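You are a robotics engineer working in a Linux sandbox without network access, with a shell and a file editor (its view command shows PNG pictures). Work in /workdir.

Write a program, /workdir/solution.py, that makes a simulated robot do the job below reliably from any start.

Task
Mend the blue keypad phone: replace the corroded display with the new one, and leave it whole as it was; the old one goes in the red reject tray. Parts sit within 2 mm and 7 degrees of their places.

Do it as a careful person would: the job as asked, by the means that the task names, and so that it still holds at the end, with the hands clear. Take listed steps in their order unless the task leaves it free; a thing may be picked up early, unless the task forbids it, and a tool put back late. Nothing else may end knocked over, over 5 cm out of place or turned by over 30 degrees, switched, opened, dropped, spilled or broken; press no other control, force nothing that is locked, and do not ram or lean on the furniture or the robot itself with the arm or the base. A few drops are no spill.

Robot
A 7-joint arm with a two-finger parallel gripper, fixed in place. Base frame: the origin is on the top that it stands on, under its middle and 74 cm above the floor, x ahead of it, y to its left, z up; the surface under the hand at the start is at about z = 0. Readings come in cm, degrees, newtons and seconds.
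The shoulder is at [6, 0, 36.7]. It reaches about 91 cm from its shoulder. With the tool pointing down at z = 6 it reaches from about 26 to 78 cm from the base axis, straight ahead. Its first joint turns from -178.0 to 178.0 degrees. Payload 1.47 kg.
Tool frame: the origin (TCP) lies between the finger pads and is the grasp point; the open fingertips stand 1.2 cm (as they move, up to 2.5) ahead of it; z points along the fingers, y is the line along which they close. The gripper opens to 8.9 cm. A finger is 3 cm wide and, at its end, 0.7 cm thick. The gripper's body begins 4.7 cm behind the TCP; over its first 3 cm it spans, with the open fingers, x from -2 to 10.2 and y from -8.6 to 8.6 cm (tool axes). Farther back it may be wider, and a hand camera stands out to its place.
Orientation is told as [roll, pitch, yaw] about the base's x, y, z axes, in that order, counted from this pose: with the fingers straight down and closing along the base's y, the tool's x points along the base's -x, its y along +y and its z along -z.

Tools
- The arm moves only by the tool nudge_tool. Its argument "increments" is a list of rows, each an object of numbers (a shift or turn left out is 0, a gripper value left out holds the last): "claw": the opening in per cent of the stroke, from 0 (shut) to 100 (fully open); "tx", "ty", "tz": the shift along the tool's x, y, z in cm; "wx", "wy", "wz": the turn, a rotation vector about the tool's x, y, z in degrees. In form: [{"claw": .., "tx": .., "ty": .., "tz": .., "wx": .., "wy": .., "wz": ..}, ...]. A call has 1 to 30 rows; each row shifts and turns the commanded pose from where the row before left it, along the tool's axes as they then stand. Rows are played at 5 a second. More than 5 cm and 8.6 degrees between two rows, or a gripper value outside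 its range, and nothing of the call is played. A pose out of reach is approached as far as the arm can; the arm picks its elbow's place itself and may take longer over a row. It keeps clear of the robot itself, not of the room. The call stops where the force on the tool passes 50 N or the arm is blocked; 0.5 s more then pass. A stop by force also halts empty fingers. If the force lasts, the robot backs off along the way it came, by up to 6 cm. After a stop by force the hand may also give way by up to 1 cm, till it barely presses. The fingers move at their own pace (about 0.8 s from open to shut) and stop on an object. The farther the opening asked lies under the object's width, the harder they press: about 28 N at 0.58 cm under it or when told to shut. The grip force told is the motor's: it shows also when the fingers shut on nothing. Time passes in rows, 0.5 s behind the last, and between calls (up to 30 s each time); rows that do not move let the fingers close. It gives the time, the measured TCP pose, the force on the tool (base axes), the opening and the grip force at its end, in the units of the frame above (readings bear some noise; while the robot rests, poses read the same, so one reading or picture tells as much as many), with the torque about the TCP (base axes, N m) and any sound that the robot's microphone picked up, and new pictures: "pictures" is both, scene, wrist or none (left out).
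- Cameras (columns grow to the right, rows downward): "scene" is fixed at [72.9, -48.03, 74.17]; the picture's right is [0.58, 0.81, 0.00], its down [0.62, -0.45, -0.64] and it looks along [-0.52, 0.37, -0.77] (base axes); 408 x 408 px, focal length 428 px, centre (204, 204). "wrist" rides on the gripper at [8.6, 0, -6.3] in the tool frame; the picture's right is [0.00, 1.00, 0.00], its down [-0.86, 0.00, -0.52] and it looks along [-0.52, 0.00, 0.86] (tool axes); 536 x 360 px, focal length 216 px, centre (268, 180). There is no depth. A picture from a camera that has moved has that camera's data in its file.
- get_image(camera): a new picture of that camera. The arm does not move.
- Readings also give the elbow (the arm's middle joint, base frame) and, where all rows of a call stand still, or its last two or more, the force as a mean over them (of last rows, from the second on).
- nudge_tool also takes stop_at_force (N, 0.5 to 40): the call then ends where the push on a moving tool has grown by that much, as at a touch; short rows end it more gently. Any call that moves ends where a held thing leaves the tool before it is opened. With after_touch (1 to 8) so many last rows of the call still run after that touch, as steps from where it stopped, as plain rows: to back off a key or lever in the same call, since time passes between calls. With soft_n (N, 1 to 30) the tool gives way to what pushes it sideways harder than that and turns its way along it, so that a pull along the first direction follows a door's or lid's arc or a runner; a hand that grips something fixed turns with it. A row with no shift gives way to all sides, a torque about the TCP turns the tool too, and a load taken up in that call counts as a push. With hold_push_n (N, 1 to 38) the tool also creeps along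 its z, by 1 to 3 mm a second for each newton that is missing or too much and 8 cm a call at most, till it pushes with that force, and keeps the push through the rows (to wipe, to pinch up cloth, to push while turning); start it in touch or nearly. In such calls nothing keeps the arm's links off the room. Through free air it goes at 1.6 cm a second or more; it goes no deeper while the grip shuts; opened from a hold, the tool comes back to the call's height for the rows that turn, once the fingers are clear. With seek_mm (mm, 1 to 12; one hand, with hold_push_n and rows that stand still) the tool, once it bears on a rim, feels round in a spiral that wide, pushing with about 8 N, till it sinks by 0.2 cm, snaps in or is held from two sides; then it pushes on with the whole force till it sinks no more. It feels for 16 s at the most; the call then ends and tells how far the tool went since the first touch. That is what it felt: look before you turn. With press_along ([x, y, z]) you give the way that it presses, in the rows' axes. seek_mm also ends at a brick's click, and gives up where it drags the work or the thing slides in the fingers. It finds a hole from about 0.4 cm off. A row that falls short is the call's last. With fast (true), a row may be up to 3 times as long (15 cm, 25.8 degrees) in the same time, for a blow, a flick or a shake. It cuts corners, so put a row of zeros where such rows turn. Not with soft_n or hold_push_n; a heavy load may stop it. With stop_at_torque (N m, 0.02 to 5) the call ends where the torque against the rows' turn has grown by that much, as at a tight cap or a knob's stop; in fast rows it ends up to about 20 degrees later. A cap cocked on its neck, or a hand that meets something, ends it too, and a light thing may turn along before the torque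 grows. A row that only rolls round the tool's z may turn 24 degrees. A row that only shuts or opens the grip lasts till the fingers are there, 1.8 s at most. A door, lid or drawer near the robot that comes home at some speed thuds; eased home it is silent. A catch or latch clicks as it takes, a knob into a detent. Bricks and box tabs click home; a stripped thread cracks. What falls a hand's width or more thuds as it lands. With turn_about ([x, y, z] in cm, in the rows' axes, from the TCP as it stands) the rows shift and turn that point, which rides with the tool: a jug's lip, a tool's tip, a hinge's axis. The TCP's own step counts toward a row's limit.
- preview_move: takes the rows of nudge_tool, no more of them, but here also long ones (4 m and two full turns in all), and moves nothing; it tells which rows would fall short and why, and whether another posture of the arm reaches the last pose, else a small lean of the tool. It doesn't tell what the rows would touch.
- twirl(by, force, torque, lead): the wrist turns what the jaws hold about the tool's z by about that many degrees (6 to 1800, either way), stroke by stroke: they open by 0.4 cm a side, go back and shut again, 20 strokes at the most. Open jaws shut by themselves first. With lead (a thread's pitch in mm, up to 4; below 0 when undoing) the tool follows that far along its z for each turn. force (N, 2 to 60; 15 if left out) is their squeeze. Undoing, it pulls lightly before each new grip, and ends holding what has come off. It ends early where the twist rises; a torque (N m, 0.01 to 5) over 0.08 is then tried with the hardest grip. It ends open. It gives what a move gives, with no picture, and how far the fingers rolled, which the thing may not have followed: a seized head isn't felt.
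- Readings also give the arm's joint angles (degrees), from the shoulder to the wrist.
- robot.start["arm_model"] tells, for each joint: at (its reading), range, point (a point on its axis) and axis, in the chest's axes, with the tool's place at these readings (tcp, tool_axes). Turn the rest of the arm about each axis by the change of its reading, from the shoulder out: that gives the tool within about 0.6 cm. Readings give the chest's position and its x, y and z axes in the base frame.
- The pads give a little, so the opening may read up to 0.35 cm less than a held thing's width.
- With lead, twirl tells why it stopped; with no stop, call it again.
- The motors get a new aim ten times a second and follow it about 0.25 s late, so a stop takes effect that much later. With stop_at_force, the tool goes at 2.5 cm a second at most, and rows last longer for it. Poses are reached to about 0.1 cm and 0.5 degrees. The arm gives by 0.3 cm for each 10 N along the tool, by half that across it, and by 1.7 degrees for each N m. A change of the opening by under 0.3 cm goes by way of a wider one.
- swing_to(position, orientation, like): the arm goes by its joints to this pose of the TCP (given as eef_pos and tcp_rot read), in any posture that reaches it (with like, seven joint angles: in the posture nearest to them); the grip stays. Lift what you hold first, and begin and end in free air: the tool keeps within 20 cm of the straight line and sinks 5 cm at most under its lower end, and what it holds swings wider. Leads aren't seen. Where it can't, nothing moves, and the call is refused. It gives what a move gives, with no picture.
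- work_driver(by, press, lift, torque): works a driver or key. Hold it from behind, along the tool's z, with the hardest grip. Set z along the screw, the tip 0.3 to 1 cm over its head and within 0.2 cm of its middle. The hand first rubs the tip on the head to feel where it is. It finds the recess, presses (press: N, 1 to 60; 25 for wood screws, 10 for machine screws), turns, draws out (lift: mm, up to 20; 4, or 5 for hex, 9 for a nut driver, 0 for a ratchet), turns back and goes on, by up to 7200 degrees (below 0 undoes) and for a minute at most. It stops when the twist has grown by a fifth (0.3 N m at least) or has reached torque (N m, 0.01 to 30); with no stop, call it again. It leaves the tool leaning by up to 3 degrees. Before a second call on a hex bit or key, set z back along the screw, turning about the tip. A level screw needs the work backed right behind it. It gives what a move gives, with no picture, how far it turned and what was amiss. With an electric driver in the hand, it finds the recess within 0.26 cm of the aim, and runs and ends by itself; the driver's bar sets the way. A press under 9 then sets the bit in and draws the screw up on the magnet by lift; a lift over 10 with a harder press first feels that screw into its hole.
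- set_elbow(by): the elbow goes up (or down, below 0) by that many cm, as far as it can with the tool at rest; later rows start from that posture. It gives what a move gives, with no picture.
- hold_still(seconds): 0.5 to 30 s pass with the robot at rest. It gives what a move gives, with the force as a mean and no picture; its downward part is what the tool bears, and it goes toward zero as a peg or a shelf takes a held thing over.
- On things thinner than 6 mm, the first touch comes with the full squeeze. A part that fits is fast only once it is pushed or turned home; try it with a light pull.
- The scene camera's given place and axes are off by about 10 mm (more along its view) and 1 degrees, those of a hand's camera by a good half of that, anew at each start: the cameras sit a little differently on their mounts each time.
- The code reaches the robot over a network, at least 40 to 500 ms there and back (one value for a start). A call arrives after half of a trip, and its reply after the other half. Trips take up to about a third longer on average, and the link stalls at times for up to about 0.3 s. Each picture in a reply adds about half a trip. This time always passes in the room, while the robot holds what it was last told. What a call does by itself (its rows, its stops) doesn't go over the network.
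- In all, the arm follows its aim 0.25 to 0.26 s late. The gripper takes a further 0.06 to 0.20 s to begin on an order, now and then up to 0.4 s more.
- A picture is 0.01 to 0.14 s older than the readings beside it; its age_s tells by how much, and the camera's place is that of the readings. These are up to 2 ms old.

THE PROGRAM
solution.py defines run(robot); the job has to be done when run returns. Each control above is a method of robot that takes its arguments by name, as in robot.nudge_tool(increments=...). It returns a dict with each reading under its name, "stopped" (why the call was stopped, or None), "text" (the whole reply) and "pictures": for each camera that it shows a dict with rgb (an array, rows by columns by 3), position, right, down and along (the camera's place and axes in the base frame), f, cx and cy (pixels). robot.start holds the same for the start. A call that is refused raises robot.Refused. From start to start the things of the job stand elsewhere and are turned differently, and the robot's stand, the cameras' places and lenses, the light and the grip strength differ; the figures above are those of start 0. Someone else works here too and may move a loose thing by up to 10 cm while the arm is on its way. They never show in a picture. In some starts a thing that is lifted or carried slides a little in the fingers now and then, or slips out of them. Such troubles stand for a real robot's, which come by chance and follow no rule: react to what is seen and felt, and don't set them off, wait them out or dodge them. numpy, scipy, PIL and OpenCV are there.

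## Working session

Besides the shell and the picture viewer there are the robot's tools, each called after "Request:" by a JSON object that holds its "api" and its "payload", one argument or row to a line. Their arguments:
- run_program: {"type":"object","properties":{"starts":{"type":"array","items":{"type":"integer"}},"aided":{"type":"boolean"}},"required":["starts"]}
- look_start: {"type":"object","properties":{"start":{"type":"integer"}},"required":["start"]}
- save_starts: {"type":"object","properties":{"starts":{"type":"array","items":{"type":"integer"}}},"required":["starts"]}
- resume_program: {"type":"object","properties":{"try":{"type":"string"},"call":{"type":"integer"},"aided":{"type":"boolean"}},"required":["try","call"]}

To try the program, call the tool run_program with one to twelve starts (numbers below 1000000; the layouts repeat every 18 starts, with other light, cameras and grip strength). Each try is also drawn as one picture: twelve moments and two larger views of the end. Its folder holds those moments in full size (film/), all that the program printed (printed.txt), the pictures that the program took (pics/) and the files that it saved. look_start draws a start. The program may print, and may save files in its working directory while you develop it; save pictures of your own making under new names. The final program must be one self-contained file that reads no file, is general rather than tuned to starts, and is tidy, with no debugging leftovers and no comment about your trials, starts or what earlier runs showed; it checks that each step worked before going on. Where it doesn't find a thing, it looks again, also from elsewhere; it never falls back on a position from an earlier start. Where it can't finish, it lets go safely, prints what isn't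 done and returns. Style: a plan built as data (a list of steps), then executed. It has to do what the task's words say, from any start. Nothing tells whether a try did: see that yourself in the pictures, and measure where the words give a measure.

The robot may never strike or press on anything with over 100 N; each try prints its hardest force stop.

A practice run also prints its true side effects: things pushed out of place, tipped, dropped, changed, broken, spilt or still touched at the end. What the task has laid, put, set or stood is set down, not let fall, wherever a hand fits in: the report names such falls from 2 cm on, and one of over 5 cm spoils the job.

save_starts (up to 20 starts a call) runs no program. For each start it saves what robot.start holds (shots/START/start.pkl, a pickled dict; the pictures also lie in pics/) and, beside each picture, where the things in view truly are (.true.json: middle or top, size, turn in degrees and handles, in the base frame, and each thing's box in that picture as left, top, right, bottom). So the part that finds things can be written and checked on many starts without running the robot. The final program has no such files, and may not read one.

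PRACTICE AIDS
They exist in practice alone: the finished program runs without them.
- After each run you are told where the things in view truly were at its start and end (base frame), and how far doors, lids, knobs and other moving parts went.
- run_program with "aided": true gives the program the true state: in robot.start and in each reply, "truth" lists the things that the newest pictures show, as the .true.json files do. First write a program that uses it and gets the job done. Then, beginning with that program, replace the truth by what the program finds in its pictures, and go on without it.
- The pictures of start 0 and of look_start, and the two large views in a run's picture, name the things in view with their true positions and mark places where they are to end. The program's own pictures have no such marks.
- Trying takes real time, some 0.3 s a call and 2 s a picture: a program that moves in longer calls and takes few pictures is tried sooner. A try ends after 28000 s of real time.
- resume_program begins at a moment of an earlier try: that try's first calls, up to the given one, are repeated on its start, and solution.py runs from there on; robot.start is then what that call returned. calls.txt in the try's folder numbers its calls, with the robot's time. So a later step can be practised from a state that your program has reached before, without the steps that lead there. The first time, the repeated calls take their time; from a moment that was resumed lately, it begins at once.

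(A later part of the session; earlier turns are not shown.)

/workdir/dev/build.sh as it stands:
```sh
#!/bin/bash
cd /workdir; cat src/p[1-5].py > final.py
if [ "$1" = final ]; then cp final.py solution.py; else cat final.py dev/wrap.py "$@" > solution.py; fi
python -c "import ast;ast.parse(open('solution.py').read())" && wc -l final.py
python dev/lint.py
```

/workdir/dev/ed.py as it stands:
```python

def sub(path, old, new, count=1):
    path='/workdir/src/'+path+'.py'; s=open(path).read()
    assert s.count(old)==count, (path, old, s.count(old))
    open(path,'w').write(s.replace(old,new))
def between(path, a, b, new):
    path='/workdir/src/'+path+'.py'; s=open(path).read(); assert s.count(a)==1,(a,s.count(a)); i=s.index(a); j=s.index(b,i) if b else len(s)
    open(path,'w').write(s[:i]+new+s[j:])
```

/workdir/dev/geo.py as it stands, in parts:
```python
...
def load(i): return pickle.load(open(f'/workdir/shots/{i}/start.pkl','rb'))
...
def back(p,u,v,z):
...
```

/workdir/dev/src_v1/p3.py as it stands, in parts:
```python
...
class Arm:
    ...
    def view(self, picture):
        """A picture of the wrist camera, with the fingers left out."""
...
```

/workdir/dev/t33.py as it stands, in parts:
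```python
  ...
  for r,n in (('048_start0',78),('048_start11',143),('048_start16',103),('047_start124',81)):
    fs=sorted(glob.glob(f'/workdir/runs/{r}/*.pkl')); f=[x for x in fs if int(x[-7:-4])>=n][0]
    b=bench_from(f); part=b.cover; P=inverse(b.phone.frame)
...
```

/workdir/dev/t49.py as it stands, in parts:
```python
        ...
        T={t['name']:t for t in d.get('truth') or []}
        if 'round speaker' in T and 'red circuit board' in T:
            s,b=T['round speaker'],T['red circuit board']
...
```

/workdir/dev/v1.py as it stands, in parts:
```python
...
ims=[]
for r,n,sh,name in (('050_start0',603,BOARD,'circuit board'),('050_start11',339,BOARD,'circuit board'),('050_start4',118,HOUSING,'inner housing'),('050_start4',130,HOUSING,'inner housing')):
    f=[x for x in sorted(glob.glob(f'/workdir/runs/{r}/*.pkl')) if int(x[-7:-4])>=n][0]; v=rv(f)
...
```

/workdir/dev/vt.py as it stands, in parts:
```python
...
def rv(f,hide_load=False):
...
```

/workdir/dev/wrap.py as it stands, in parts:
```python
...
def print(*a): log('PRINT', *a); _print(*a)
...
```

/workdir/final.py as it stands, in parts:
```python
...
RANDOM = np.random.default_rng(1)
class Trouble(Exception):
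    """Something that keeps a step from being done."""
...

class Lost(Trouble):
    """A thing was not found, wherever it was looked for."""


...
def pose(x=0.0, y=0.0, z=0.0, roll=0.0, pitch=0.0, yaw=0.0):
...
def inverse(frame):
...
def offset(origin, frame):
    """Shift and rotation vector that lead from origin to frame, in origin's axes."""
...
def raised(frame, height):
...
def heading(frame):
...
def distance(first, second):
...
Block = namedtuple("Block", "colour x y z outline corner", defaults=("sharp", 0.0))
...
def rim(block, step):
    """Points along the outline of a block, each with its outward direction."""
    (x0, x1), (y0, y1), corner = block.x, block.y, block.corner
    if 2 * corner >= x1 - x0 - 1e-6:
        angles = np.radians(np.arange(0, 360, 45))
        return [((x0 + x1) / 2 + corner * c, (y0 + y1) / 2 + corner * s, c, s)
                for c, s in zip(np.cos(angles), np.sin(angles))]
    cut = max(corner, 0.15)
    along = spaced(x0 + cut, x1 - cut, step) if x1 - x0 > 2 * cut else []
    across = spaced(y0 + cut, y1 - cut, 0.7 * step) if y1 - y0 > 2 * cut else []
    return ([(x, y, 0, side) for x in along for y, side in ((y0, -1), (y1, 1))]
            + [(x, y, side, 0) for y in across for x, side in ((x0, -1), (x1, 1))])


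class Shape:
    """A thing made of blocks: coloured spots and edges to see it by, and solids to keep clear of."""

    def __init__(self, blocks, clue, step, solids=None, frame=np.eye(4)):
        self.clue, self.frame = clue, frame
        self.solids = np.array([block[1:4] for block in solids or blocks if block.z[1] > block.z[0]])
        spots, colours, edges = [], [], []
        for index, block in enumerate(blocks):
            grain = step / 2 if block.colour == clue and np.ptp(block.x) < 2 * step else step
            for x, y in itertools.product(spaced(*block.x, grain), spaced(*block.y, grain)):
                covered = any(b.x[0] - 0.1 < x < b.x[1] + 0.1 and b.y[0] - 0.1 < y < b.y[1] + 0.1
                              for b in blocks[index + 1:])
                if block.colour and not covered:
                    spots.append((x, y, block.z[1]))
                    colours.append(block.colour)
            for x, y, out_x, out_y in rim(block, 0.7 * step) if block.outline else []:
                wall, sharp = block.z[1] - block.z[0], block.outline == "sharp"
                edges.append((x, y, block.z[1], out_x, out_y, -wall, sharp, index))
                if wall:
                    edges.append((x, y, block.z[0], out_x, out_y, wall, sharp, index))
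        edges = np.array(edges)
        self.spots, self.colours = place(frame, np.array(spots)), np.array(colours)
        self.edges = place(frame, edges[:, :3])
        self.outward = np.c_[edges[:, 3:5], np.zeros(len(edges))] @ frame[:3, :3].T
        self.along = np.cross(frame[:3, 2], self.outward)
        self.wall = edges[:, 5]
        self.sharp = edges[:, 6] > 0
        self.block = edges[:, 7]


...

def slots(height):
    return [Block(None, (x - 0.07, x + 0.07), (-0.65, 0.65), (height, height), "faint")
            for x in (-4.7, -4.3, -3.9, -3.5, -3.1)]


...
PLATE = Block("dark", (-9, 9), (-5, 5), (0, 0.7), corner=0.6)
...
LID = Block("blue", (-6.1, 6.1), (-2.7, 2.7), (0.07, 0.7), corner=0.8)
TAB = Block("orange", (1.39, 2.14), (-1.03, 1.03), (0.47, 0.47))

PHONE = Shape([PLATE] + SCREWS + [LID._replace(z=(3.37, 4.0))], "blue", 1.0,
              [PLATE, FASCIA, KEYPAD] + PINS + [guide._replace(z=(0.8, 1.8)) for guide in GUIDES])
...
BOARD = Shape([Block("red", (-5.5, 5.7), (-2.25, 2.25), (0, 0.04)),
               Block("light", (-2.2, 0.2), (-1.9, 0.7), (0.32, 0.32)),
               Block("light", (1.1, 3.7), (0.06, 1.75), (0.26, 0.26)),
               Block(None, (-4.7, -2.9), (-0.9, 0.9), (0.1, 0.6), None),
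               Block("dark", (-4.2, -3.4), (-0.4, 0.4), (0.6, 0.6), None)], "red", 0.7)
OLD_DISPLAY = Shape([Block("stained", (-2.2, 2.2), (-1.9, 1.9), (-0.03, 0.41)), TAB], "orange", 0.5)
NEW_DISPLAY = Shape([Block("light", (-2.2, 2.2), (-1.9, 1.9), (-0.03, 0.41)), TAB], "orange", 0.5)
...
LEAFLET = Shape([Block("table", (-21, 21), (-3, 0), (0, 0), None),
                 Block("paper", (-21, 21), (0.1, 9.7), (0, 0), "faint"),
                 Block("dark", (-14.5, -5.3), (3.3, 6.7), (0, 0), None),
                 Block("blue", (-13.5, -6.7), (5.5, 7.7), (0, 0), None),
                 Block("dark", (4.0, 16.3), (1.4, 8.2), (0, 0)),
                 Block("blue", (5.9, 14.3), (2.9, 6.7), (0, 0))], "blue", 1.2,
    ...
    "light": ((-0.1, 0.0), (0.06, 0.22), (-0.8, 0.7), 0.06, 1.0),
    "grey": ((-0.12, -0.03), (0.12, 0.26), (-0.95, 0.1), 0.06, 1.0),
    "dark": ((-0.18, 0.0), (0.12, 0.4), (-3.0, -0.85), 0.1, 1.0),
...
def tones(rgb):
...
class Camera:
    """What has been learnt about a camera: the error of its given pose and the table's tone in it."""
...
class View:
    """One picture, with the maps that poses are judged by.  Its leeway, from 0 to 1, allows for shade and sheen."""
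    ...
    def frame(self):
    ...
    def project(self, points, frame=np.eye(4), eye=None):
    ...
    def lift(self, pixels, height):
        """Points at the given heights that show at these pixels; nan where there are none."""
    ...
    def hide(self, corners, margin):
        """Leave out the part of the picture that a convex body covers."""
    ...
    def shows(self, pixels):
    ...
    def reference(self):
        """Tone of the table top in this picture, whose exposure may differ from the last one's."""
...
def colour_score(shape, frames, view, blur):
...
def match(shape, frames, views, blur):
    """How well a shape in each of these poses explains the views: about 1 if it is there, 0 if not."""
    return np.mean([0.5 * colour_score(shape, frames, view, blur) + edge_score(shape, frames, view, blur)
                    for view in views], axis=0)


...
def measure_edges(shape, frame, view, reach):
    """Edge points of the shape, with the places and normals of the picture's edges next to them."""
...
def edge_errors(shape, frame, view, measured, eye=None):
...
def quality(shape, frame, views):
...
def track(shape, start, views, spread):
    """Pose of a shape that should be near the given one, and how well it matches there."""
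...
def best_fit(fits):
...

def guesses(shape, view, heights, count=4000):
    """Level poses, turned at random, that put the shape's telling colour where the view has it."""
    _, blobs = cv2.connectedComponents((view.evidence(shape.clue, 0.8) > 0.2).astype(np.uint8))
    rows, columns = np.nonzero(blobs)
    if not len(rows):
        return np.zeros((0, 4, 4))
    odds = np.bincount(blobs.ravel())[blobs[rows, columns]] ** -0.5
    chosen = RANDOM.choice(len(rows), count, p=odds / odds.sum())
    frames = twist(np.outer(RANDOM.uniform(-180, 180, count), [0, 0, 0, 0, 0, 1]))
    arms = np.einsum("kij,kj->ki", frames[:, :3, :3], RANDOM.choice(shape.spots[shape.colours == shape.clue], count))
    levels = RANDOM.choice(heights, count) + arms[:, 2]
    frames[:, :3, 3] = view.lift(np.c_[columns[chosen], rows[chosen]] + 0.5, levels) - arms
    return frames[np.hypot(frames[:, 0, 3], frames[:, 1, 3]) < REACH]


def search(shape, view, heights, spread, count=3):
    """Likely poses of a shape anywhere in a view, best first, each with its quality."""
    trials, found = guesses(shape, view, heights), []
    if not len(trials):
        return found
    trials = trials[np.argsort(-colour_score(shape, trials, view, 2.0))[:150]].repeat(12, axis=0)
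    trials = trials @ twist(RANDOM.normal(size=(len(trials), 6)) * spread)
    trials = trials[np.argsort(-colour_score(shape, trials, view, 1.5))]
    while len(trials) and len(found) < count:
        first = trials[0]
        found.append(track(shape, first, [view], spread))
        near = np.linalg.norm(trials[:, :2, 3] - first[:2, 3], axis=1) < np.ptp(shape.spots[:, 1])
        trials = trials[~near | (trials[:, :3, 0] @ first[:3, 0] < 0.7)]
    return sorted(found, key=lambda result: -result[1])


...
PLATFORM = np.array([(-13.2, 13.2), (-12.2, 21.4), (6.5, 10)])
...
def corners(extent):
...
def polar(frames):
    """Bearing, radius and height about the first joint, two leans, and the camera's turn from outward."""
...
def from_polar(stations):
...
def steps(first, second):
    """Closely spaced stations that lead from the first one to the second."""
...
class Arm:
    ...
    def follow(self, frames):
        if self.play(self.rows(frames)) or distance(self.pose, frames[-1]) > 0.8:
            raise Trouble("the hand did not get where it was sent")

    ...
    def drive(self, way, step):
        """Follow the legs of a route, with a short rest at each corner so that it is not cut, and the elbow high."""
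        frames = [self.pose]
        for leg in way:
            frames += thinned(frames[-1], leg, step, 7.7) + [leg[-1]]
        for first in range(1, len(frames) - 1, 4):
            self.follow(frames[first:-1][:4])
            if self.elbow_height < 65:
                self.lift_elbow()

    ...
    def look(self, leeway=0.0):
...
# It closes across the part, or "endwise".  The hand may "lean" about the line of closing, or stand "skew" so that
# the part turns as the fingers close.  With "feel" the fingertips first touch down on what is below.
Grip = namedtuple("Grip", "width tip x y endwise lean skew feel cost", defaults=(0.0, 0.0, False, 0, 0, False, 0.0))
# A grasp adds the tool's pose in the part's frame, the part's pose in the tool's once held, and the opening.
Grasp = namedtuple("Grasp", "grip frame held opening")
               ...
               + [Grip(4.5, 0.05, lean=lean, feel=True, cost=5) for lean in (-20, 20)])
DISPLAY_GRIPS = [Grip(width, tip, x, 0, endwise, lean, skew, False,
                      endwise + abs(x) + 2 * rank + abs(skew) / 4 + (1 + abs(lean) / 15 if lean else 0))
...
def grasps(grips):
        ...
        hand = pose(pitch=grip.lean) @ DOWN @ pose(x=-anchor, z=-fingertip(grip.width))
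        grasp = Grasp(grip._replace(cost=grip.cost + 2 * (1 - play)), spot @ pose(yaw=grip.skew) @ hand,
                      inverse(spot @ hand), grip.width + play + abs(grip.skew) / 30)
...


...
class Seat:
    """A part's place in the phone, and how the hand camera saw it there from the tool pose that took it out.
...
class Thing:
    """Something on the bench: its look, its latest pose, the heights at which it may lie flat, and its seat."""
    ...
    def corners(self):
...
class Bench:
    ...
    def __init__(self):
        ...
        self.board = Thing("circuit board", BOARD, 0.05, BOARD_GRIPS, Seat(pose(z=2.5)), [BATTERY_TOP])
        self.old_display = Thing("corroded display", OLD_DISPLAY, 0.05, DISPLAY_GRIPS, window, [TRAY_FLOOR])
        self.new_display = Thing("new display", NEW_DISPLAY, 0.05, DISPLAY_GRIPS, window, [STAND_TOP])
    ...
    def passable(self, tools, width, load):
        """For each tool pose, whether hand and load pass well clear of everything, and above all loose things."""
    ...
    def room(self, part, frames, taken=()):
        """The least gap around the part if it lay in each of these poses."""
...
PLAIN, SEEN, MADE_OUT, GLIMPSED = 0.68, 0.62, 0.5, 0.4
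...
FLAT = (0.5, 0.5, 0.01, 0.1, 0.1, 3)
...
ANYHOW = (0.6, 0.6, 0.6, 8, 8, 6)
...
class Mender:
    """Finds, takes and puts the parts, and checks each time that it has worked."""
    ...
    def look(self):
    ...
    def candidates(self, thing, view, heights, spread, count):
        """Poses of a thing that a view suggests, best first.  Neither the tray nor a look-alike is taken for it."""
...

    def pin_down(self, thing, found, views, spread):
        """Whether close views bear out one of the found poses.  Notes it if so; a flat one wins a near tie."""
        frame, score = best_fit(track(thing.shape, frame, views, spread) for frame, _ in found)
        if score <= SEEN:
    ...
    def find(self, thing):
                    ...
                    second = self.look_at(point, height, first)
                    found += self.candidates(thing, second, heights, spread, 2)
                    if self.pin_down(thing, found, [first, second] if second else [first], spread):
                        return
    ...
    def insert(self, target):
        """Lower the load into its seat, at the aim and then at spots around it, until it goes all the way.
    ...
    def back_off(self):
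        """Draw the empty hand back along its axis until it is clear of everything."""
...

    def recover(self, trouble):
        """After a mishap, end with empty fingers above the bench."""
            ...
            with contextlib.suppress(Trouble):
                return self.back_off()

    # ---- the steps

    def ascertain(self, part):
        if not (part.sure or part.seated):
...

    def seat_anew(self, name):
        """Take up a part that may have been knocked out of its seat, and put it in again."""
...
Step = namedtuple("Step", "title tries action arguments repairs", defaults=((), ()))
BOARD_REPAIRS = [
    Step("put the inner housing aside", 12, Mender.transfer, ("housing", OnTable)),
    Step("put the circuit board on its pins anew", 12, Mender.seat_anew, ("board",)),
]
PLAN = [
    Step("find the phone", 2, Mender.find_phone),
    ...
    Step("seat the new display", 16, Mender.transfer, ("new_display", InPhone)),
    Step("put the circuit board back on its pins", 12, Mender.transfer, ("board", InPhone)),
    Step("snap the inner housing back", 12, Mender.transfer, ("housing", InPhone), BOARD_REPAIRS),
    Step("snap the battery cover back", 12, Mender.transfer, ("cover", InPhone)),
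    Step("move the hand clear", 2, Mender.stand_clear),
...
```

View /workdir/a.png

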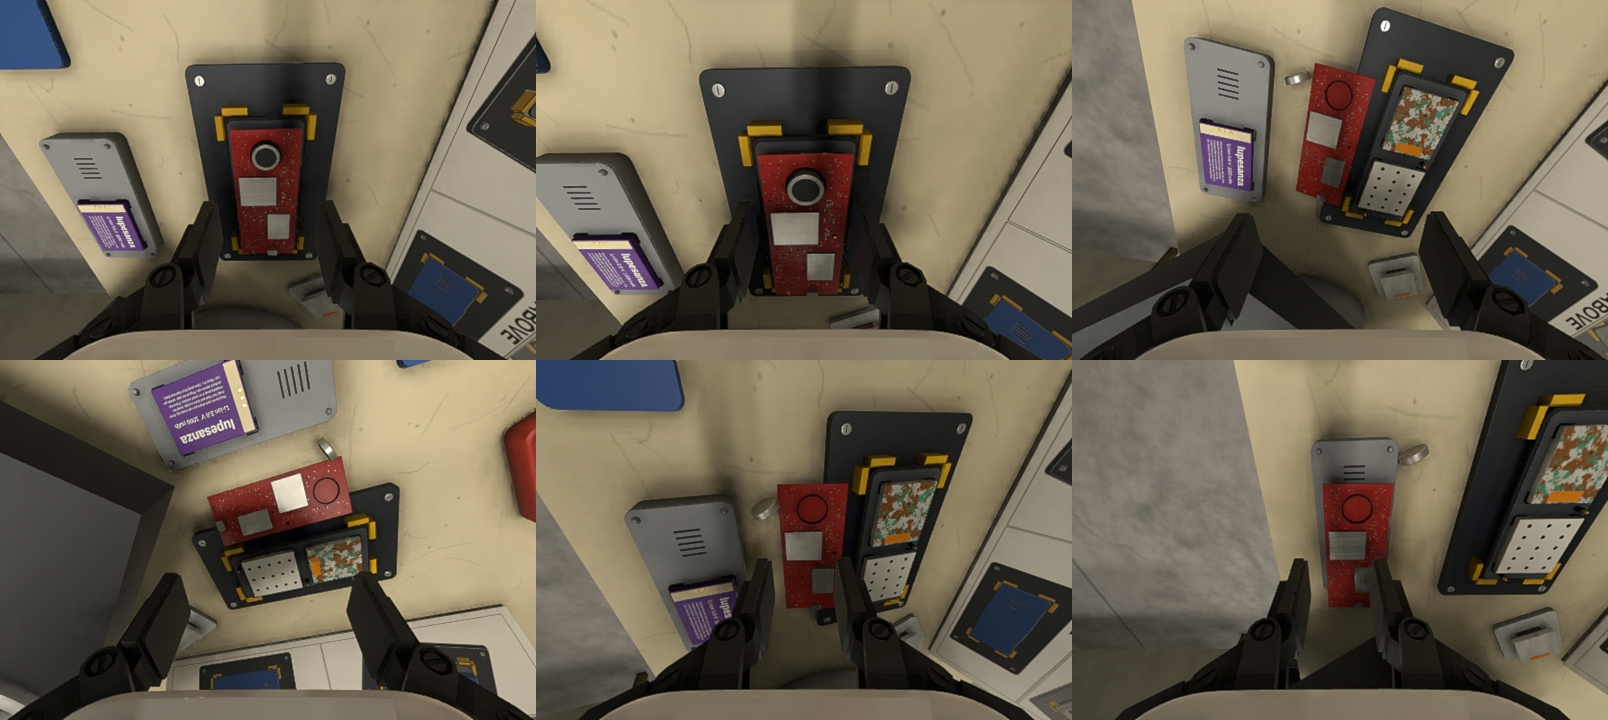

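```bash
cd /workdir && cat dev/vt.py && python - <<'EOF'
import pickle,glob,sys,numpy as np,cv2
sys.path.insert(0,'dev'); sys.path.insert(0,'.')
from vt import *
tiles=[]
for r,ps in (('064_start162',None),('050_start0','708'),('057_start3','205'),('057_start4','237'),('057_start8','251'),('058_start11','522'),('058_start3','250'),('058_start6','292'),('059_start16','298'),('059_start5','479'),('060_start10','362'),('060_start11','295'),('060_start6','265')):
    best=[]
    for p in sorted(glob.glob(f'runs/{r}/*.pkl'))[-14 if ps else 0:]:
        d=pickle.load(open(p,'rb')); T={t['name']:t for t in d.get('truth') or []}
        if 'round speaker' not in T or d['pic']['rgb'].shape[1]!=536: continue
        s=T['round speaker']; c=Camera(); c.error=d['error']; v=View(d['pic'],c)
        px=v.project(np.array([s['centre']]))[0]; dist=np.linalg.norm(v.frame[:3,3]-s['centre'])
        if 30<px[0]<506 and 30<px[1]<300: best.append((dist,p,px,d,s))
    best.sort(key=lambda b:b[0])
    for dist,p,px,d,s in best[:2]:
        x,y=px.astype(int); t=cv2.resize(np.ascontiguousarray(d['pic']['rgb'][y-30:y+30,x-30:x+30]),None,fx=3,fy=3,interpolation=cv2.INTER_CUBIC)
        cv2.putText(t,p[5:-4].replace('_start','s')+' t%d'%s['tilt'],(2,12),0,0.42,(255,255,0),1); tiles.append(t)
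    if not ps: print(s)
while len(tiles)%7: tiles.append(tiles[0]*0)
cv2.imwrite('a.png',np.vstack([np.hstack(tiles[i:i+7]) for i in range(0,len(tiles),7)])[...,::-1])
names=set()
for p in glob.glob('runs/064_start162/*.pkl'):
    names|={t['name'] for t in pickle.load(open(p,'rb')).get('truth') or []}
print(names)
EOF
```

```text
import sys,glob,pickle,time; sys.path.insert(0,'/workdir/dev')
for f in ("p1","p2","p3","p4","p5"): exec(open(f'/workdir/src/{f}.py').read())
np.set_printoptions(precision=2,suppress=True,linewidth=200)
def toolpose(l):
    T=np.eye(4); T[:3,:3]=Rotation.from_euler('xyz',l['tcp_rot'],degrees=True).as_matrix()@np.diag([-1.,1,-1]); T[:3,3]=l['eef_pos']; return T
def mkview(d,cam):
    v=View(d['pic'],cam); v.tool=toolpose(d['last']); v.truth={t['name']:t for t in d.get('truth') or []}
    for b in fingers(d['last']['width']): v.hide(place(v.tool,corners(b)),2)
    return v
def lv(f,cam):
    v=mkview(pickle.load(open(f,'rb')),cam); v.name=f; return v
def draw(v,items,k=3,crop=None,mask=True):
    im=cv2.resize(np.clip(v.rgb,0,255).astype(np.uint8)[...,::-1],None,fx=k,fy=k,interpolation=cv2.INTER_CUBIC)
    if mask:
        c,_=cv2.findContours(cv2.resize((v.open==0).astype(np.uint8),None,fx=k,fy=k),cv2.RETR_LIST,cv2.CHAIN_APPROX_SIMPLE); cv2.drawContours(im,c,-1,(255,0,255),1)
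    for sh,T in items:
        i,px,n=visible_edges(sh,T,v)
        for p,nn in zip(px,n):
            t=nn[::-1]*[1,-1]*1.2
            cv2.line(im,tuple(np.round(((p-t)*k-.5)*16).astype(int)),tuple(np.round(((p+t)*k-.5)*16).astype(int)),(0,255,0),1,cv2.LINE_AA,4)
    if crop: im=im[crop[1]*k:crop[3]*k,crop[0]*k:crop[2]*k]
    return np.ascontiguousarray(im)
def grid(ims,cols,out='/workdir/a.png'):
    h=max(i.shape[0] for i in ims);w=max(i.shape[1] for i in ims)
    M=np.zeros((h*((len(ims)+cols-1)//cols),w*cols,3),np.uint8)
    for k,i in enumerate(ims): M[h*(k//cols):h*(k//cols)+i.shape[0],w*(k%cols):w*(k%cols)+i.shape[1]]=i
    cv2.imwrite(out,M)
def old_calibrate(views,T,cam,free_phone=True):
    for v in views: v.own=track(PHONE,T,[v],(.6,.6,.5,1,1,2))[0]
    M=[measure_edges(PHONE,v.own,v,1.5) for v in views]
    for it in range(3):
        def err(x):
            E=cam.error@twist(x[:6]); P=T@pose(x[6],x[7],yaw=x[8]) if free_phone else T
            return np.concatenate([edge_errors(PHONE,P,v,m,v.given@E) for v,m in zip(views,M)])
        r=least_squares(err,np.zeros(9),loss='soft_l1',f_scale=.4); x=r.x
        cam.error=cam.error@twist(x[:6]); T=T@pose(x[6],x[7],yaw=x[8]) if free_phone else T
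        M=[measure_edges(PHONE,T,v,1.5) for v in views]
    return T,np.median(np.abs(r.fun))

from lay import lay
def startviews(i):
    s=pickle.load(open(f'/workdir/shots/{i}/start.pkl','rb'))
    sc=View(s['pictures']['scene'],Camera()); wr=mkview(dict(pic=s['pictures']['wrist'],last=s),Camera())
    return s,sc,wr
def tpose(t,z=None):
    return pose(t['centre'][0],t['centre'][1],t['foot_top_z'][0] if z is None else z,yaw=t['yaw'])
def err(T,F,sym=360):
    o=offset(T,F); h=(heading(F)-heading(T)+sym/2)%sym-sym/2
    return np.r_[place(inverse(T),F[None,:3,3])[0],h,tilt(F)]
def rv(f,hide_load=False):
    d=pickle.load(open(f,'rb')); cam=Camera(); cam.error=d['error']; cam.table=d['table']; v=View(d['pic'],cam); v.d=d; v.tool=d['pose']; v.name=f
    v.truth={t['name']:t for t in d.get('truth') or []}
    for b in fingers(d['width']): v.hide(place(v.tool,corners(b)),4)
    return v
{'name': 'round speaker', 'centre': [31.3, -10.1, 4.1], 'size': [1.8, 1.8, 0.5], 'yaw': 2.0, 'tilt': 4, 'foot_top_z': [3.8, 4.4]}
{'small parts board', 'red reject tray', 'leaflet', 'red circuit board', 'corroded display', 'phone fascia', 'grey inner housing', 'tray', 'new display', 'keypad', 'blue battery cover', 'purple keypad-phone battery', 'round speaker', 'door lever'}
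```

View /workdir/a.png

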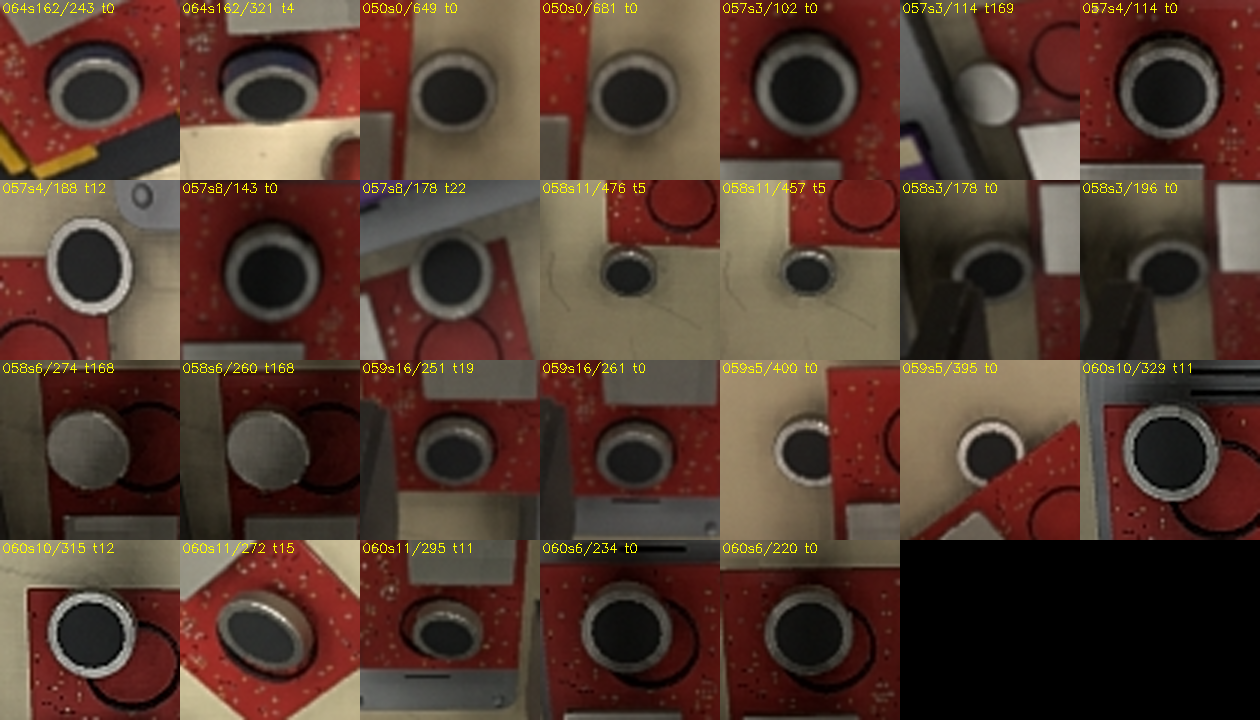

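```bash
cd /workdir && cat > /tmp/e.py <<'EOF'
from ed import *
sub('p1', "angles = np.radians(np.arange(0, 360, 45))", "angles = np.linspace(0, 2 * np.pi, max(8, int(6 * corner / step)), endpoint=False)")
sub('p1', '''def slots(height):''', '''def disc(radius, z):
    return Block(None, (-radius, radius), (-radius, radius), z, corner=radius)


def slots(height):''')
sub('p1', '''               Block(None, (-4.7, -2.9), (-0.9, 0.9), (0.1, 0.6), None),
               Block("dark", (-4.2, -3.4), (-0.4, 0.4), (0.6, 0.6), None)], "red", 0.7)
''', '''               Block("dark", (-4.2, -3.4), (-0.4, 0.4), (0.1, 0.6), None)], "red", 0.7)
SPEAKER = Shape([disc(0.9, (0, 0.5)), disc(0.68, (0.5, 0.5)), Block("dark", (-0.5, 0.5), (-0.5, 0.5), (0.5, 0.5), None)]
                + [Block("silver", (x, x), (y, y), (0.5, 0.5), None) for x, y, _, _ in rim(disc(0.82, None), 0.3)],
                "dark", 0.5)
''')
sub('p2', '''    "grey": (''', '''    "silver": ((-0.15, 1.5), (-0.2, 0.3), (-0.75, 0.9), 0.06, 1.0),
    "grey": (''')
EOF
cd dev && PYTHONPATH=. python /tmp/e.py && cd .. && cat > dev/t50.py <<'EOF'
from vt import *
from multiprocessing import Pool
def job(p):
    d=pickle.load(open(p,'rb')); T={t['name']:t for t in d.get('truth') or []}
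    if 'round speaker' not in T or 'red circuit board' not in T or d['pic']['rgb'].shape[1]!=536 or d['load']: return
    s=T['round speaker']; P=d['things']['phone']
    if s['foot_top_z']!=[2.6,3.1] or s['tilt']>0: return
    G=inverse(P)@d['pose']
    if np.hypot(*G[:2,3])>2 or not 7<G[2,3]<9: return
    v=rv(p); v.leeway=0.35
    B,qb=track(BOARD,P@pose(z=2.5),[v],FLAT)
    S0=B@pose(-3.8,0,0.1)
    F,q=track(SPEAKER,S0,[v],FLAT); F2,q2=track(SPEAKER,S0,[v],(0.3,0.3,0.15,8,8,1))
    m=measure_edges(SPEAKER,F,v,2.0); e=edge_errors(SPEAKER,F,v,m); blk=SPEAKER.block[m[0]]; w=SPEAKER.wall[m[0]]
    return np.r_[q,offset(S0,F)[:2],q2,offset(S0,F2)[:5],np.median(e[(blk==0)&(w<0)]),np.median(e[blk==1]),colour_score(SPEAKER,F[None],v,.8)[0],abs(heading(G))>90]
ps=sorted(glob.glob('/workdir/runs/06[1-4]_*/*.pkl')+glob.glob('/workdir/runs/05[4-6]_*/*.pkl'))
with Pool(4) as pool: R=np.array([r for r in pool.map(job,ps,20) if r is not None])
print(len(R))
for side in (0,1):
    A=R[R[:,-1]==side]; print(side,len(A))
    if len(A):
        for q in (0,5,50,95,100): print(q,np.nanpercentile(A,q,axis=0))
EOF
nproc; cd dev && time OMP_NUM_THREADS=1 python t50.py
```

```text
2
139
0 44
0 [ 0.77 -0.06 -0.05  0.78 -0.09 -0.06 -0.04 -0.09 -0.33 -0.08 -0.49  0.38  0.  ]
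5 [ 0.8  -0.03 -0.05  0.81 -0.07 -0.04 -0.04  0.04  0.11 -0.06 -0.32  0.46  0.  ]
50 [ 0.94  0.02 -0.    0.95 -0.01  0.   -0.02  0.54  0.96  0.09 -0.17  0.73  0.  ]
95 [1.05 0.04 0.03 1.06 0.03 0.03 0.01 1.1  2.28 0.37 0.02 0.89 0.  ]
100 [1.07 0.04 0.04 1.08 0.03 0.04 0.01 1.29 3.29 0.52 0.04 0.91 0.  ]
1 95
0 [ 1.19 -0.05 -0.04  1.21 -0.04 -0.04 -0.08 -1.53  0.72 -0.6  -0.53  0.83  1.  ]
5 [ 1.25 -0.04 -0.02  1.26 -0.04 -0.02 -0.07 -0.99  1.2  -0.51 -0.4   0.9   1.  ]
50 [ 1.29 -0.02  0.01  1.3  -0.02  0.01 -0.05 -0.33  2.14 -0.36 -0.12  0.96  1.  ]
95 [ 1.32 -0.    0.05  1.33  0.    0.04 -0.03  0.42  2.89 -0.11  0.05  0.99  1.  ]
100 [ 1.33  0.    0.06  1.34  0.03  0.06 -0.02  1.04  3.24 -0.03  0.11  0.99  1.  ]
real	0m24.407s
user	0m42.736s
sys	0m4.019s
```

```bash
cd /workdir && cat > dev/t51.py <<'EOF'
from vt import *
from multiprocessing import Pool
def job(p):
    d=pickle.load(open(p,'rb')); T={t['name']:t for t in d.get('truth') or []}
    if 'round speaker' not in T or 'red circuit board' not in T or d['pic']['rgb'].shape[1]!=536 or d['load'] or d['width']<8: return
    s,b=T['round speaker'],T['red circuit board']
    dd=np.linalg.norm(np.subtract(s['centre'],b['centre']))
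    if not(abs(dd-3.9)>0.35 or abs(s['tilt']-b['tilt'])>8): return
    v=rv(p); v.leeway=0.35; v.hide(corners(PLATFORM + [-0.8, 0.8]), 2)
    if d['things']['leaflet'] is not None:
        t=Thing('l',LEAFLET); t.frame=d['things']['leaflet']; v.hide(t.corners(),2)
    f=search(SPEAKER,v,(0, 0.6, 1.3, 2.0, 2.7, 3.5),ANYHOW,3)
    px=v.project(np.array([s['centre']]))[0]
    return p[14:]+' z%.1f t%d open %d '%(s['foot_top_z'][0],s['tilt'],v.shows(px[None])[0])+' '.join('[%.2f %3.0fpx z%.1f]'%(q,np.linalg.norm(v.project(np.array([[0,0,.25]]),F)[0]-px),F[2,3]) for F,q in f)
ps=[]
for r in '050_start0 057_start3 057_start4 057_start5 057_start8 058_start11 058_start3 058_start6 059_start16 059_start5 060_start10 060_start11 060_start6'.split(): ps+=sorted(glob.glob(f'/workdir/runs/{r}/*.pkl'))
with Pool(2) as pool: R=[r for r in pool.map(job,ps,20) if r is not None]
import collections; n=collections.Counter()
for r in R[::-1]:
    k=r.split('/')[0]; n[k]+=1
    if n[k]<=4: print(r)
EOF
cd dev && time OMP_NUM_THREADS=1 python t51.py
```

```text
060_start6/250.pkl z0.0 t11 open 1 [0.66 111px z-0.6] [0.57 224px z0.5] [0.56 224px z1.2]
060_start6/246.pkl z0.0 t11 open 1 [0.60 162px z1.1] [0.58 161px z-0.5] [0.55 162px z0.1]
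060_start6/215.pkl z0.4 t0 open 1 [0.67 114px z-0.6] [0.65 113px z-0.1] [0.63 118px z0.3]
060_start6/211.pkl z0.4 t0 open 1 [0.98 164px z0.3] [0.96 163px z0.3] [0.94 163px z0.9]
060_start11/280.pkl z0.1 t15 open 1 [0.76 166px z2.2] [0.73 167px z0.2] [0.71 166px z-0.7]
060_start11/276.pkl z0.1 t15 open 1 [0.80 168px z0.8] [0.75 166px z1.8] [0.61 173px z1.5]
060_start11/256.pkl z0.1 t15 open 1 [0.73 174px z-0.5] [0.72 172px z3.0] [0.69 171px z-0.1]
060_start11/252.pkl z0.1 t15 open 1 [0.79 173px z-0.8] [0.73 178px z-1.1] [0.73 173px z0.1]
060_start10/347.pkl z0.1 t168 open 1 [0.94 216px z0.2] [0.81 224px z1.2] [0.80 224px z-0.1]
060_start10/344.pkl z0.1 t168 open 1 [0.91 236px z1.6] [0.80 237px z0.3] [0.78 237px z0.4]
060_start10/309.pkl z0.1 t12 open 1 [0.81 192px z2.1] [0.80 186px z2.6] [0.78 191px z1.0]
060_start10/305.pkl z0.1 t12 open 1 [1.02   2px z2.6] [0.94 250px z-0.7] [0.77 251px z1.7]
059_start5/479.pkl z0.0 t0 open 1 [0.84 155px z1.7] [0.81 155px z4.0] [0.72 155px z2.0]
059_start5/462.pkl z0.0 t0 open 1 [0.85 156px z1.5] [0.82 156px z1.5] [0.77 155px z3.4]
059_start5/444.pkl z0.0 t0 open 1 [0.84 158px z0.8] [0.76 157px z4.3] [0.75 157px z-0.1]
059_start5/395.pkl z0.0 t0 open 1 [1.13 224px z-0.9] [0.85 231px z0.0] [0.50 233px z1.8]
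059_start16/283.pkl z0.0 t0 open 1 [0.73 160px z0.2] [0.69 161px z0.6] [0.59 157px z-0.7]
059_start16/276.pkl z0.0 t0 open 1 [0.57 152px z1.6] [0.57 152px z0.1] [0.56 151px z0.0]
058_start6/284.pkl z0.1 t168 open 1 [0.87  71px z-0.9] [0.79  70px z1.0] [0.74  70px z1.0]
058_start6/280.pkl z0.1 t168 open 1 [0.98 167px z2.2] [0.87 161px z0.9] [0.86 163px z0.2]
058_start6/270.pkl z0.1 t168 open 1 [0.88  70px z-0.5] [0.76  71px z0.2] [0.76  72px z0.8]
058_start6/266.pkl z0.1 t168 open 1 [1.02 165px z1.0] [0.89 160px z-0.4] [0.83 161px z-0.7]
058_start3/245.pkl z0.0 t0 open 1 [0.70 208px z-0.3] [0.70 148px z0.6] [0.68 171px z-0.0]
058_start3/241.pkl z0.0 t0 open 1 [0.68 159px z1.0] [0.67 154px z0.6] [0.67 151px z-1.3]
058_start3/227.pkl z0.0 t0 open 1 [0.66 207px z0.2] [0.66 207px z0.3] [0.64 174px z1.6]
058_start3/223.pkl z0.0 t0 open 1 [0.68 164px z0.5] [0.68 162px z0.4] [0.67 156px z0.7]
058_start11/517.pkl z0.0 t0 open 1 [0.71 224px z2.1] [0.68 226px z3.6] [0.63 216px z-0.6]
058_start11/513.pkl z0.0 t0 open 1 [0.68 143px z-0.5] [0.66 164px z-0.1] [0.65 165px z-0.7]
058_start11/497.pkl z0.0 t0 open 1 [0.66 225px z3.9] [0.63 220px z1.3] [0.60 230px z0.9]
058_start11/493.pkl z0.0 t0 open 1 [0.68 150px z-0.2] [0.67 147px z-0.6] [0.66 172px z0.1]
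057_start8/251.pkl z0.0 t11 open 1 [1.31   1px z-0.1] [1.31   1px z0.5] [1.30   1px z0.3]
057_start8/244.pkl z0.0 t11 open 1 [0.57 130px z-0.6] [0.52 138px z-0.0] [0.52 142px z-0.0]
057_start8/234.pkl z0.0 t11 open 1 [1.30   1px z-0.1] [1.30   0px z-0.1] [1.30   1px z-0.2]
057_start8/227.pkl z0.0 t11 open 1 [0.55 127px z-0.4] [0.52 144px z-0.5] [0.51 137px z-0.5]
057_start5/223.pkl z-0.4 t68 open 1 [0.67 167px z0.3] [0.66 173px z0.3] [0.65 156px z1.8]
057_start5/216.pkl z-0.4 t68 open 1 [0.80  74px z-0.0] [0.79  73px z0.5] [0.75  73px z1.4]
057_start5/206.pkl z-0.4 t68 open 1 [0.70 188px z2.0] [0.65 190px z0.7] [0.62 187px z1.3]
057_start5/199.pkl z-0.4 t68 open 1 [0.85  69px z0.9] [0.81  74px z0.9] [0.78  73px z1.4]
057_start4/237.pkl z-0.1 t9 open 1 [0.70 189px z0.7] [0.69 191px z-0.3] [0.68 188px z1.2]
057_start4/230.pkl z-0.1 t9 open 1 [1.32   2px z0.5] [1.16   2px z1.6] [1.05   2px z2.2]
057_start4/221.pkl z-0.1 t9 open 1 [0.70 191px z-0.1] [0.70 191px z-0.5] [0.66 190px z2.8]
057_start4/214.pkl z-0.1 t9 open 1 [1.31   2px z0.2] [1.22   1px z0.7] [1.16   3px z1.9]
057_start3/205.pkl z0.1 t169 open 1 [0.68 165px z0.1] [0.65 166px z0.2] [0.65 163px z1.3]
057_start3/200.pkl z0.1 t169 open 1 [0.70 186px z0.1] [0.67 185px z-0.5] [0.66 182px z-0.7]
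057_start3/192.pkl z0.1 t169 open 1 [0.66 166px z2.4] [0.66 175px z-0.2] [0.65 169px z0.6]
057_start3/187.pkl z0.1 t169 open 1 [0.66 194px z0.3] [0.65 193px z-0.3] [0.62 168px z-0.5]
050_start0/708.pkl z0.0 t0 open 1 [1.32   2px z-0.2] [1.01 354px z0.6] [0.99 355px z1.2]
050_start0/705.pkl z0.0 t0 open 1 [0.77 232px z0.3] [0.77 232px z-0.7] [0.66 228px z0.2]
050_start0/690.pkl z0.0 t0 open 1 [1.29   2px z0.8] [1.02 348px z-0.9] [1.01 350px z0.1]
050_start0/687.pkl z0.0 t0 open 1 [0.66 225px z1.7] [0.66 224px z0.2] [0.65 225px z1.0]
real	0m25.902s
user	0m45.871s
sys	0m3.486s
```

```bash
cd /workdir && cat > /tmp/e.py <<'EOF'
from ed import *
sub('p2', '''def search(shape, view, heights, spread, count=3):
    """Likely poses of a shape anywhere in a view, best first, each with its quality."""
    trials, found = guesses(shape, view, heights), []
''', '''def speaker_guesses(view):
    """Level poses that put the speaker's cone on a round dark patch of the view, whose size tells how far it is."""
    eye, frames = view.frame[:3, 3], []
    for level in view.reference()[2] + np.arange(-1.8, -0.3, 0.1):
        patches = ((view.tones[..., 2] < level) * view.open).astype(np.uint8)
        for outline in cv2.findContours(patches, cv2.RETR_LIST, cv2.CHAIN_APPROX_NONE)[0]:
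            points = view.lift(outline[:, 0] + 0.5, 0)
            middle = points.mean(axis=0)
            radii = np.linalg.norm(points - middle, axis=1)
            if len(radii) > 16 and radii.std() < 0.12 * radii.mean():
                frames.append(raised(pose(*eye + (middle - eye) * CONE.corner / radii.mean()), -CONE.z[1]))
    return np.array([frame for frame in frames if -2.5 < frame[2, 3] < 4.5])


def search(shape, view, heights, spread, count=3):
    """Likely poses of a shape anywhere in a view, best first, each with its quality."""
    trials, found = speaker_guesses(view) if shape is SPEAKER else guesses(shape, view, heights), []
''')
between('p1', "SPEAKER = Shape(", "OLD_DISPLAY = ", '''SPEAKER = Shape([disc(0.9, (0, 0.5)), CONE, Block("dark", (-0.5, 0.5), (-0.5, 0.5), CONE.z, None)]
                + [Block("silver", (x, x), (y, y), CONE.z, None) for x, y, _, _ in rim(disc(0.82, CONE.z), 0.3)],
                "dark", 0.5)
''')
sub('p1', '''(0.47, 0.47))
''', '''(0.47, 0.47))
CONE = disc(0.68, (0.5, 0.5))
''')
EOF
cd dev && PYTHONPATH=. python /tmp/e.py && time OMP_NUM_THREADS=1 python t51.py
```

```text
060_start6/250.pkl z0.0 t11 open 1 [0.91   1px z-2.4] [0.82   2px z3.6] [0.71  40px z4.7]
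060_start6/246.pkl z0.0 t11 open 1 [1.15   1px z-0.5] [1.07   1px z-1.6] [1.04   2px z-0.6]
060_start6/215.pkl z0.4 t0 open 1 [1.26   0px z-1.1] [0.71  64px z3.2] [0.55  25px z1.3]
060_start6/211.pkl z0.4 t0 open 1 [1.24   0px z-0.7] [0.58  58px z3.3] [0.55  40px z4.0]
060_start11/280.pkl z0.1 t15 open 1 
060_start11/276.pkl z0.1 t15 open 1 [0.84   3px z-2.5] [0.71  26px z-2.4]
060_start11/256.pkl z0.1 t15 open 1 
060_start11/252.pkl z0.1 t15 open 1 [0.97   2px z-0.8] [0.78  14px z-2.2]
060_start10/347.pkl z0.1 t168 open 1 
060_start10/344.pkl z0.1 t168 open 1 [0.71   8px z4.5] [0.69  36px z1.9] [0.63   1px z3.0]
060_start10/309.pkl z0.1 t12 open 1 [1.16   1px z0.2] [1.14   1px z-0.9] [0.93   2px z-2.0]
060_start10/305.pkl z0.1 t12 open 1 [1.35   1px z-0.3] [1.35   2px z-0.5] [1.33   2px z-0.7]
059_start5/479.pkl z0.0 t0 open 1 [1.22   2px z-1.0] [1.22   2px z-0.5] [1.21   2px z-0.1]
059_start5/462.pkl z0.0 t0 open 1 [1.22   2px z-0.8] [1.22   2px z0.5] [1.21   2px z-1.6]
059_start5/444.pkl z0.0 t0 open 1 [1.23   2px z-0.7] [1.22   2px z-1.8] [1.19   2px z0.6]
059_start5/395.pkl z0.0 t0 open 1 [1.06   2px z2.2] [1.04   2px z2.9] [0.56  23px z3.9]
059_start16/283.pkl z0.0 t0 open 1 [0.98   1px z-1.3] [0.92   1px z-0.8]
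059_start16/276.pkl z0.0 t0 open 1 [1.06   0px z0.0] [0.94   1px z-1.6] [0.48  39px z4.4]
058_start6/284.pkl z0.1 t168 open 1 [0.73  33px z4.4] [0.49   6px z4.0]
058_start6/280.pkl z0.1 t168 open 1 [0.60  13px z2.8] [0.55  35px z3.5] [0.51   9px z4.4]
058_start6/270.pkl z0.1 t168 open 1 [0.53   7px z3.5] [0.53   9px z2.0]
058_start6/266.pkl z0.1 t168 open 1 [0.59  29px z4.8] [0.57  11px z5.1]
058_start3/245.pkl z0.0 t0 open 1 [1.05   1px z-1.1] [0.85  99px z3.7] [0.85   4px z4.4]
058_start3/241.pkl z0.0 t0 open 1 [1.15   1px z-1.8] [0.86  27px z5.2] [0.83  28px z4.4]
058_start3/227.pkl z0.0 t0 open 1 [1.05   1px z-1.7] [0.87  98px z4.0] [0.55  30px z6.0]
058_start3/223.pkl z0.0 t0 open 1 [1.14   1px z-1.0] [1.06   1px z-2.8] [0.80  30px z5.3]
058_start11/517.pkl z0.0 t0 open 1 [1.00   1px z-0.3] [0.87   0px z-1.8] [0.70  59px z4.1]
058_start11/513.pkl z0.0 t0 open 1 [1.02   2px z-0.1] [0.95   3px z3.5] [0.75  62px z3.5]
058_start11/497.pkl z0.0 t0 open 1 [0.98   1px z0.0] [0.86   2px z5.5] [0.86   1px z-0.8]
058_start11/493.pkl z0.0 t0 open 1 [1.02   1px z-0.1] [1.01   1px z-1.3] [0.93   0px z-1.6]
057_start8/251.pkl z0.0 t11 open 1 [1.30   1px z-1.0] [1.30   1px z-0.9] [0.63  26px z4.3]
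057_start8/244.pkl z0.0 t11 open 1 [0.62  42px z4.3] [0.57  31px z4.8]
057_start8/234.pkl z0.0 t11 open 1 [1.30   1px z-0.5] [0.70   2px z4.9] [0.67  35px z2.6]
057_start8/227.pkl z0.0 t11 open 1 [0.66   3px z3.1] [0.57  31px z5.7]
057_start5/223.pkl z-0.4 t68 open 1 
057_start5/216.pkl z-0.4 t68 open 1 [0.69 214px z4.1] [0.65 158px z1.7] [0.55 146px z3.6]
057_start5/206.pkl z-0.4 t68 open 1 [0.58 162px z5.1] [0.51  87px z4.6]
057_start5/199.pkl z-0.4 t68 open 1 [0.72 209px z5.0] [0.62 158px z2.6] [0.54 245px z3.9]
057_start4/237.pkl z-0.1 t9 open 1 [1.10   1px z-0.5] [0.91   2px z-1.5] [0.80   1px z-1.8]
057_start4/230.pkl z-0.1 t9 open 1 [1.35   1px z-0.7] [1.35   1px z-0.8] [1.34   2px z0.2]
057_start4/221.pkl z-0.1 t9 open 1 [1.06   1px z-1.7]
057_start4/214.pkl z-0.1 t9 open 1 [1.33   1px z-0.8] [1.33   1px z-0.7] [0.60  63px z-0.5]
057_start3/205.pkl z0.1 t169 open 1 [0.83   1px z1.6] [0.73  34px z2.1]
057_start3/200.pkl z0.1 t169 open 1 [0.73   5px z3.5] [0.73   8px z4.5] [0.71  54px z4.2]
057_start3/192.pkl z0.1 t169 open 1 [0.92  25px z3.6] [0.88   0px z0.4] [0.70   5px z3.3]
057_start3/187.pkl z0.1 t169 open 1 [0.65  17px z4.0] [0.63  13px z5.3] [0.53  33px z3.5]
050_start0/708.pkl z0.0 t0 open 1 [1.30   2px z-1.2] [1.25   3px z-2.5] [0.55 209px z3.2]
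050_start0/705.pkl z0.0 t0 open 1 [1.32   0px z-1.0] [1.30   1px z-1.9] [0.71  39px z3.5]
050_start0/690.pkl z0.0 t0 open 1 [1.32   1px z-1.0]
050_start0/687.pkl z0.0 t0 open 1 [1.31   1px z-0.9] [0.72  40px z4.3] [0.55  97px z5.1]
real	0m27.046s
user	0m48.317s
sys	0m3.554s
```

```bash
cd /workdir && cat > /tmp/e.py <<'EOF'
from ed import *
# --- speaker
sub('p1', '''    """A thing made of blocks: coloured spots and edges to see it by, and solids to keep clear of."""

    def __init__(self, blocks, clue, step, solids=None, frame=np.eye(4)):
        self.clue, self.frame = clue, frame
''', '''    """A thing made of blocks: coloured spots and edges to see it by, and solids to keep clear of.

    A small shape, which is easily matched by chance, has a handicap that is taken off its scores.
    """

    def __init__(self, blocks, clue, step, solids=None, frame=np.eye(4), handicap=0.0):
        self.clue, self.frame, self.handicap = clue, frame, handicap
''')
sub('p1', '''                "dark", 0.5)''', '''                "dark", 0.5, handicap=0.15)''')
sub('p2', "for view in views], axis=0)", "for view in views], axis=0) - shape.handicap")
sub('p2', '''(middle - eye) * CONE.corner / radii.mean()), -CONE.z[1]))
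    return np.array([frame for frame in frames if -2.5 < frame[2, 3] < 4.5])''', '''(middle - eye) * CONE.corner / radii.mean()), -CONE.z[1]))
    return np.array([frame for frame in frames if abs(frame[2, 3]) < 3.5])''')
sub('p2', '''def guesses(shape,''', '''def crossing(frames, views):
    """The first of these poses, moved to where the views' lines of sight to them come closest together."""
    eyes = np.array([view.frame[:3, 3:] for view in views])
    rays = np.array(frames)[:, :3, 3:] - eyes
    across = np.eye(3) - rays @ rays.swapaxes(1, 2) / (rays.swapaxes(1, 2) @ rays)
    point = np.linalg.lstsq(across.sum(axis=0), (across @ eyes).sum(axis=0)[:, 0], rcond=None)[0]
    return pose(*point - frames[0][:3, 3]) @ frames[0]


def guesses(shape,''')
sub('p4', '''# the part turns as the fingers close.  With "feel" the fingertips first touch down on what is below.
Grip = namedtuple("Grip", "width tip x y endwise lean skew feel cost", defaults=(0.0, 0.0, False, 0, 0, False, 0.0))''',
'''# the part turns as the fingers close.  With "feel" the fingertips first touch down on what is below.
# A round part counts as turned by "spin" without having moved.
Grip = namedtuple("Grip", "width tip x y endwise lean skew feel cost spin", defaults=(0, 0, False, 0, 0, False, 0, 0))''')
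sub('p4', '''DISPLAY_GRIPS = [''', '''SPEAKER_GRIPS = [Grip(1.8, 0.22, spin=spin) for spin in range(0, 360, 20)]
DISPLAY_GRIPS = [''')
sub('p4', '''        grasp = Grasp(grip._replace(cost=grip.cost + 2 * (1 - play)), spot @ pose(yaw=grip.skew) @ hand,''',
 '''        grasp = Grasp(grip._replace(cost=grip.cost + 2 * (1 - play)), spot @ pose(yaw=grip.skew + grip.spin) @ hand,''')
sub('p4', '''        self.old_display = Thing(''', '''        self.speaker = Thing("speaker", SPEAKER, 0.05, SPEAKER_GRIPS, Seat(pose(-3.8, 0, 2.6), rib=0.3), PLATE.z[1:])
        self.old_display = Thing(''')
sub('p5', '''                    found += self.candidates(thing, second, heights, spread, 2)
                    if self.pin_down(thing, found, [first, second] if second else [first], spread):''',
'''                    again = self.candidates(thing, second, heights, spread, 2)
                    frames = [frame for frame, _ in found + again]
                    frames += [crossing([frames[0], frame], [first, second]) for frame, _ in again[:1]]
                    if self.pin_down(thing, frames, [first, second] if second else [first], spread):''')
sub('p5', '''    def pin_down(self, thing, found, views, spread):
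        """Whether close views bear out one of the found poses.  Notes it if so; a flat one wins a near tie."""
        frame, score = best_fit(track(thing.shape, frame, views, spread) for frame, _ in found)''',
'''    def pin_down(self, thing, frames, views, spread):
        """Whether close views bear out one of these poses.  Notes it if so; a flat one wins a near tie."""
        frame, score = best_fit(track(thing.shape, frame, views, spread) for frame in frames)''')
sub('p5', '''    def seat_anew(self, name):''', '''    def check_speaker(self):
        """Look whether the loose speaker still lies in its ring on the board that has just been put back."""
        board, speaker = self.bench.board.seat, self.bench.speaker
        speaker.seat.seen, speaker.seat.tool = board.seen @ inverse(board.frame) @ speaker.seat.frame, board.tool
        ring = self.bench.board.frame @ inverse(board.frame) @ speaker.seat.frame
        frame, score = track(SPEAKER, ring, [self.look()], FLAT)
        speaker.seated = speaker.sure = score > MADE_OUT and distance(frame, ring) < 0.13
        speaker.frame = None if speaker.seated else ring

    def seat_anew(self, name):''')
sub('p5', '''BOARD_REPAIRS = [''', '''SPEAKER_STEPS = [
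    Step("look at the speaker", 1, Mender.check_speaker),
    Step("put the speaker back if it has jumped out", 12, Mender.transfer, ("speaker", InPhone)),
]
BOARD_REPAIRS = [''')
sub('p5', '''Mender.seat_anew, ("board",)),
''', '''Mender.seat_anew, ("board",)),
    *SPEAKER_STEPS,
''')
sub('p5', '''Mender.transfer, ("board", InPhone)),
''', '''Mender.transfer, ("board", InPhone)),
    *SPEAKER_STEPS,
''')
# --- blocked arm
sub('p1', '''class Lost(Trouble):''', '''class Blocked(Trouble):
    """The hand did not get where it was sent."""


class Lost(Trouble):''')
sub('p3', '''raise Trouble("the hand did not get''', '''raise Blocked("the hand did not get''')
sub('p3', '''            if self.elbow_height < 65:''', '''            leans_back = self.joints[1] < 0
            if self.elbow_height < (64 if leans_back else 52):''')
sub('p5', '''    def recover(self, trouble):''', '''    def work_free(self):
        """Ease a blocked arm some way outward, up and back toward upright, by whatever path has room."""
        now = polar(self.arm.pose)
        relief = np.r_[0, 6, 10, -now[3:5], -np.clip(now[5], -40, 40)]
        for shares in RANDOM.uniform(size=(30, 6)):
            leg = from_polar(steps(now, now + shares * relief))
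            if self.bench.passable(leg, self.arm.width, None).all():
                return self.arm.follow(leg)

    def recover(self, trouble):''')
sub('p5', '''                return self.back_off()
''', '''                self.back_off()
                if isinstance(trouble, Blocked):
                    self.work_free()
                return
''')
EOF
cd dev && PYTHONPATH=. python /tmp/e.py && cd .. && dev/build.sh final
```

```text
1787 final.py
```

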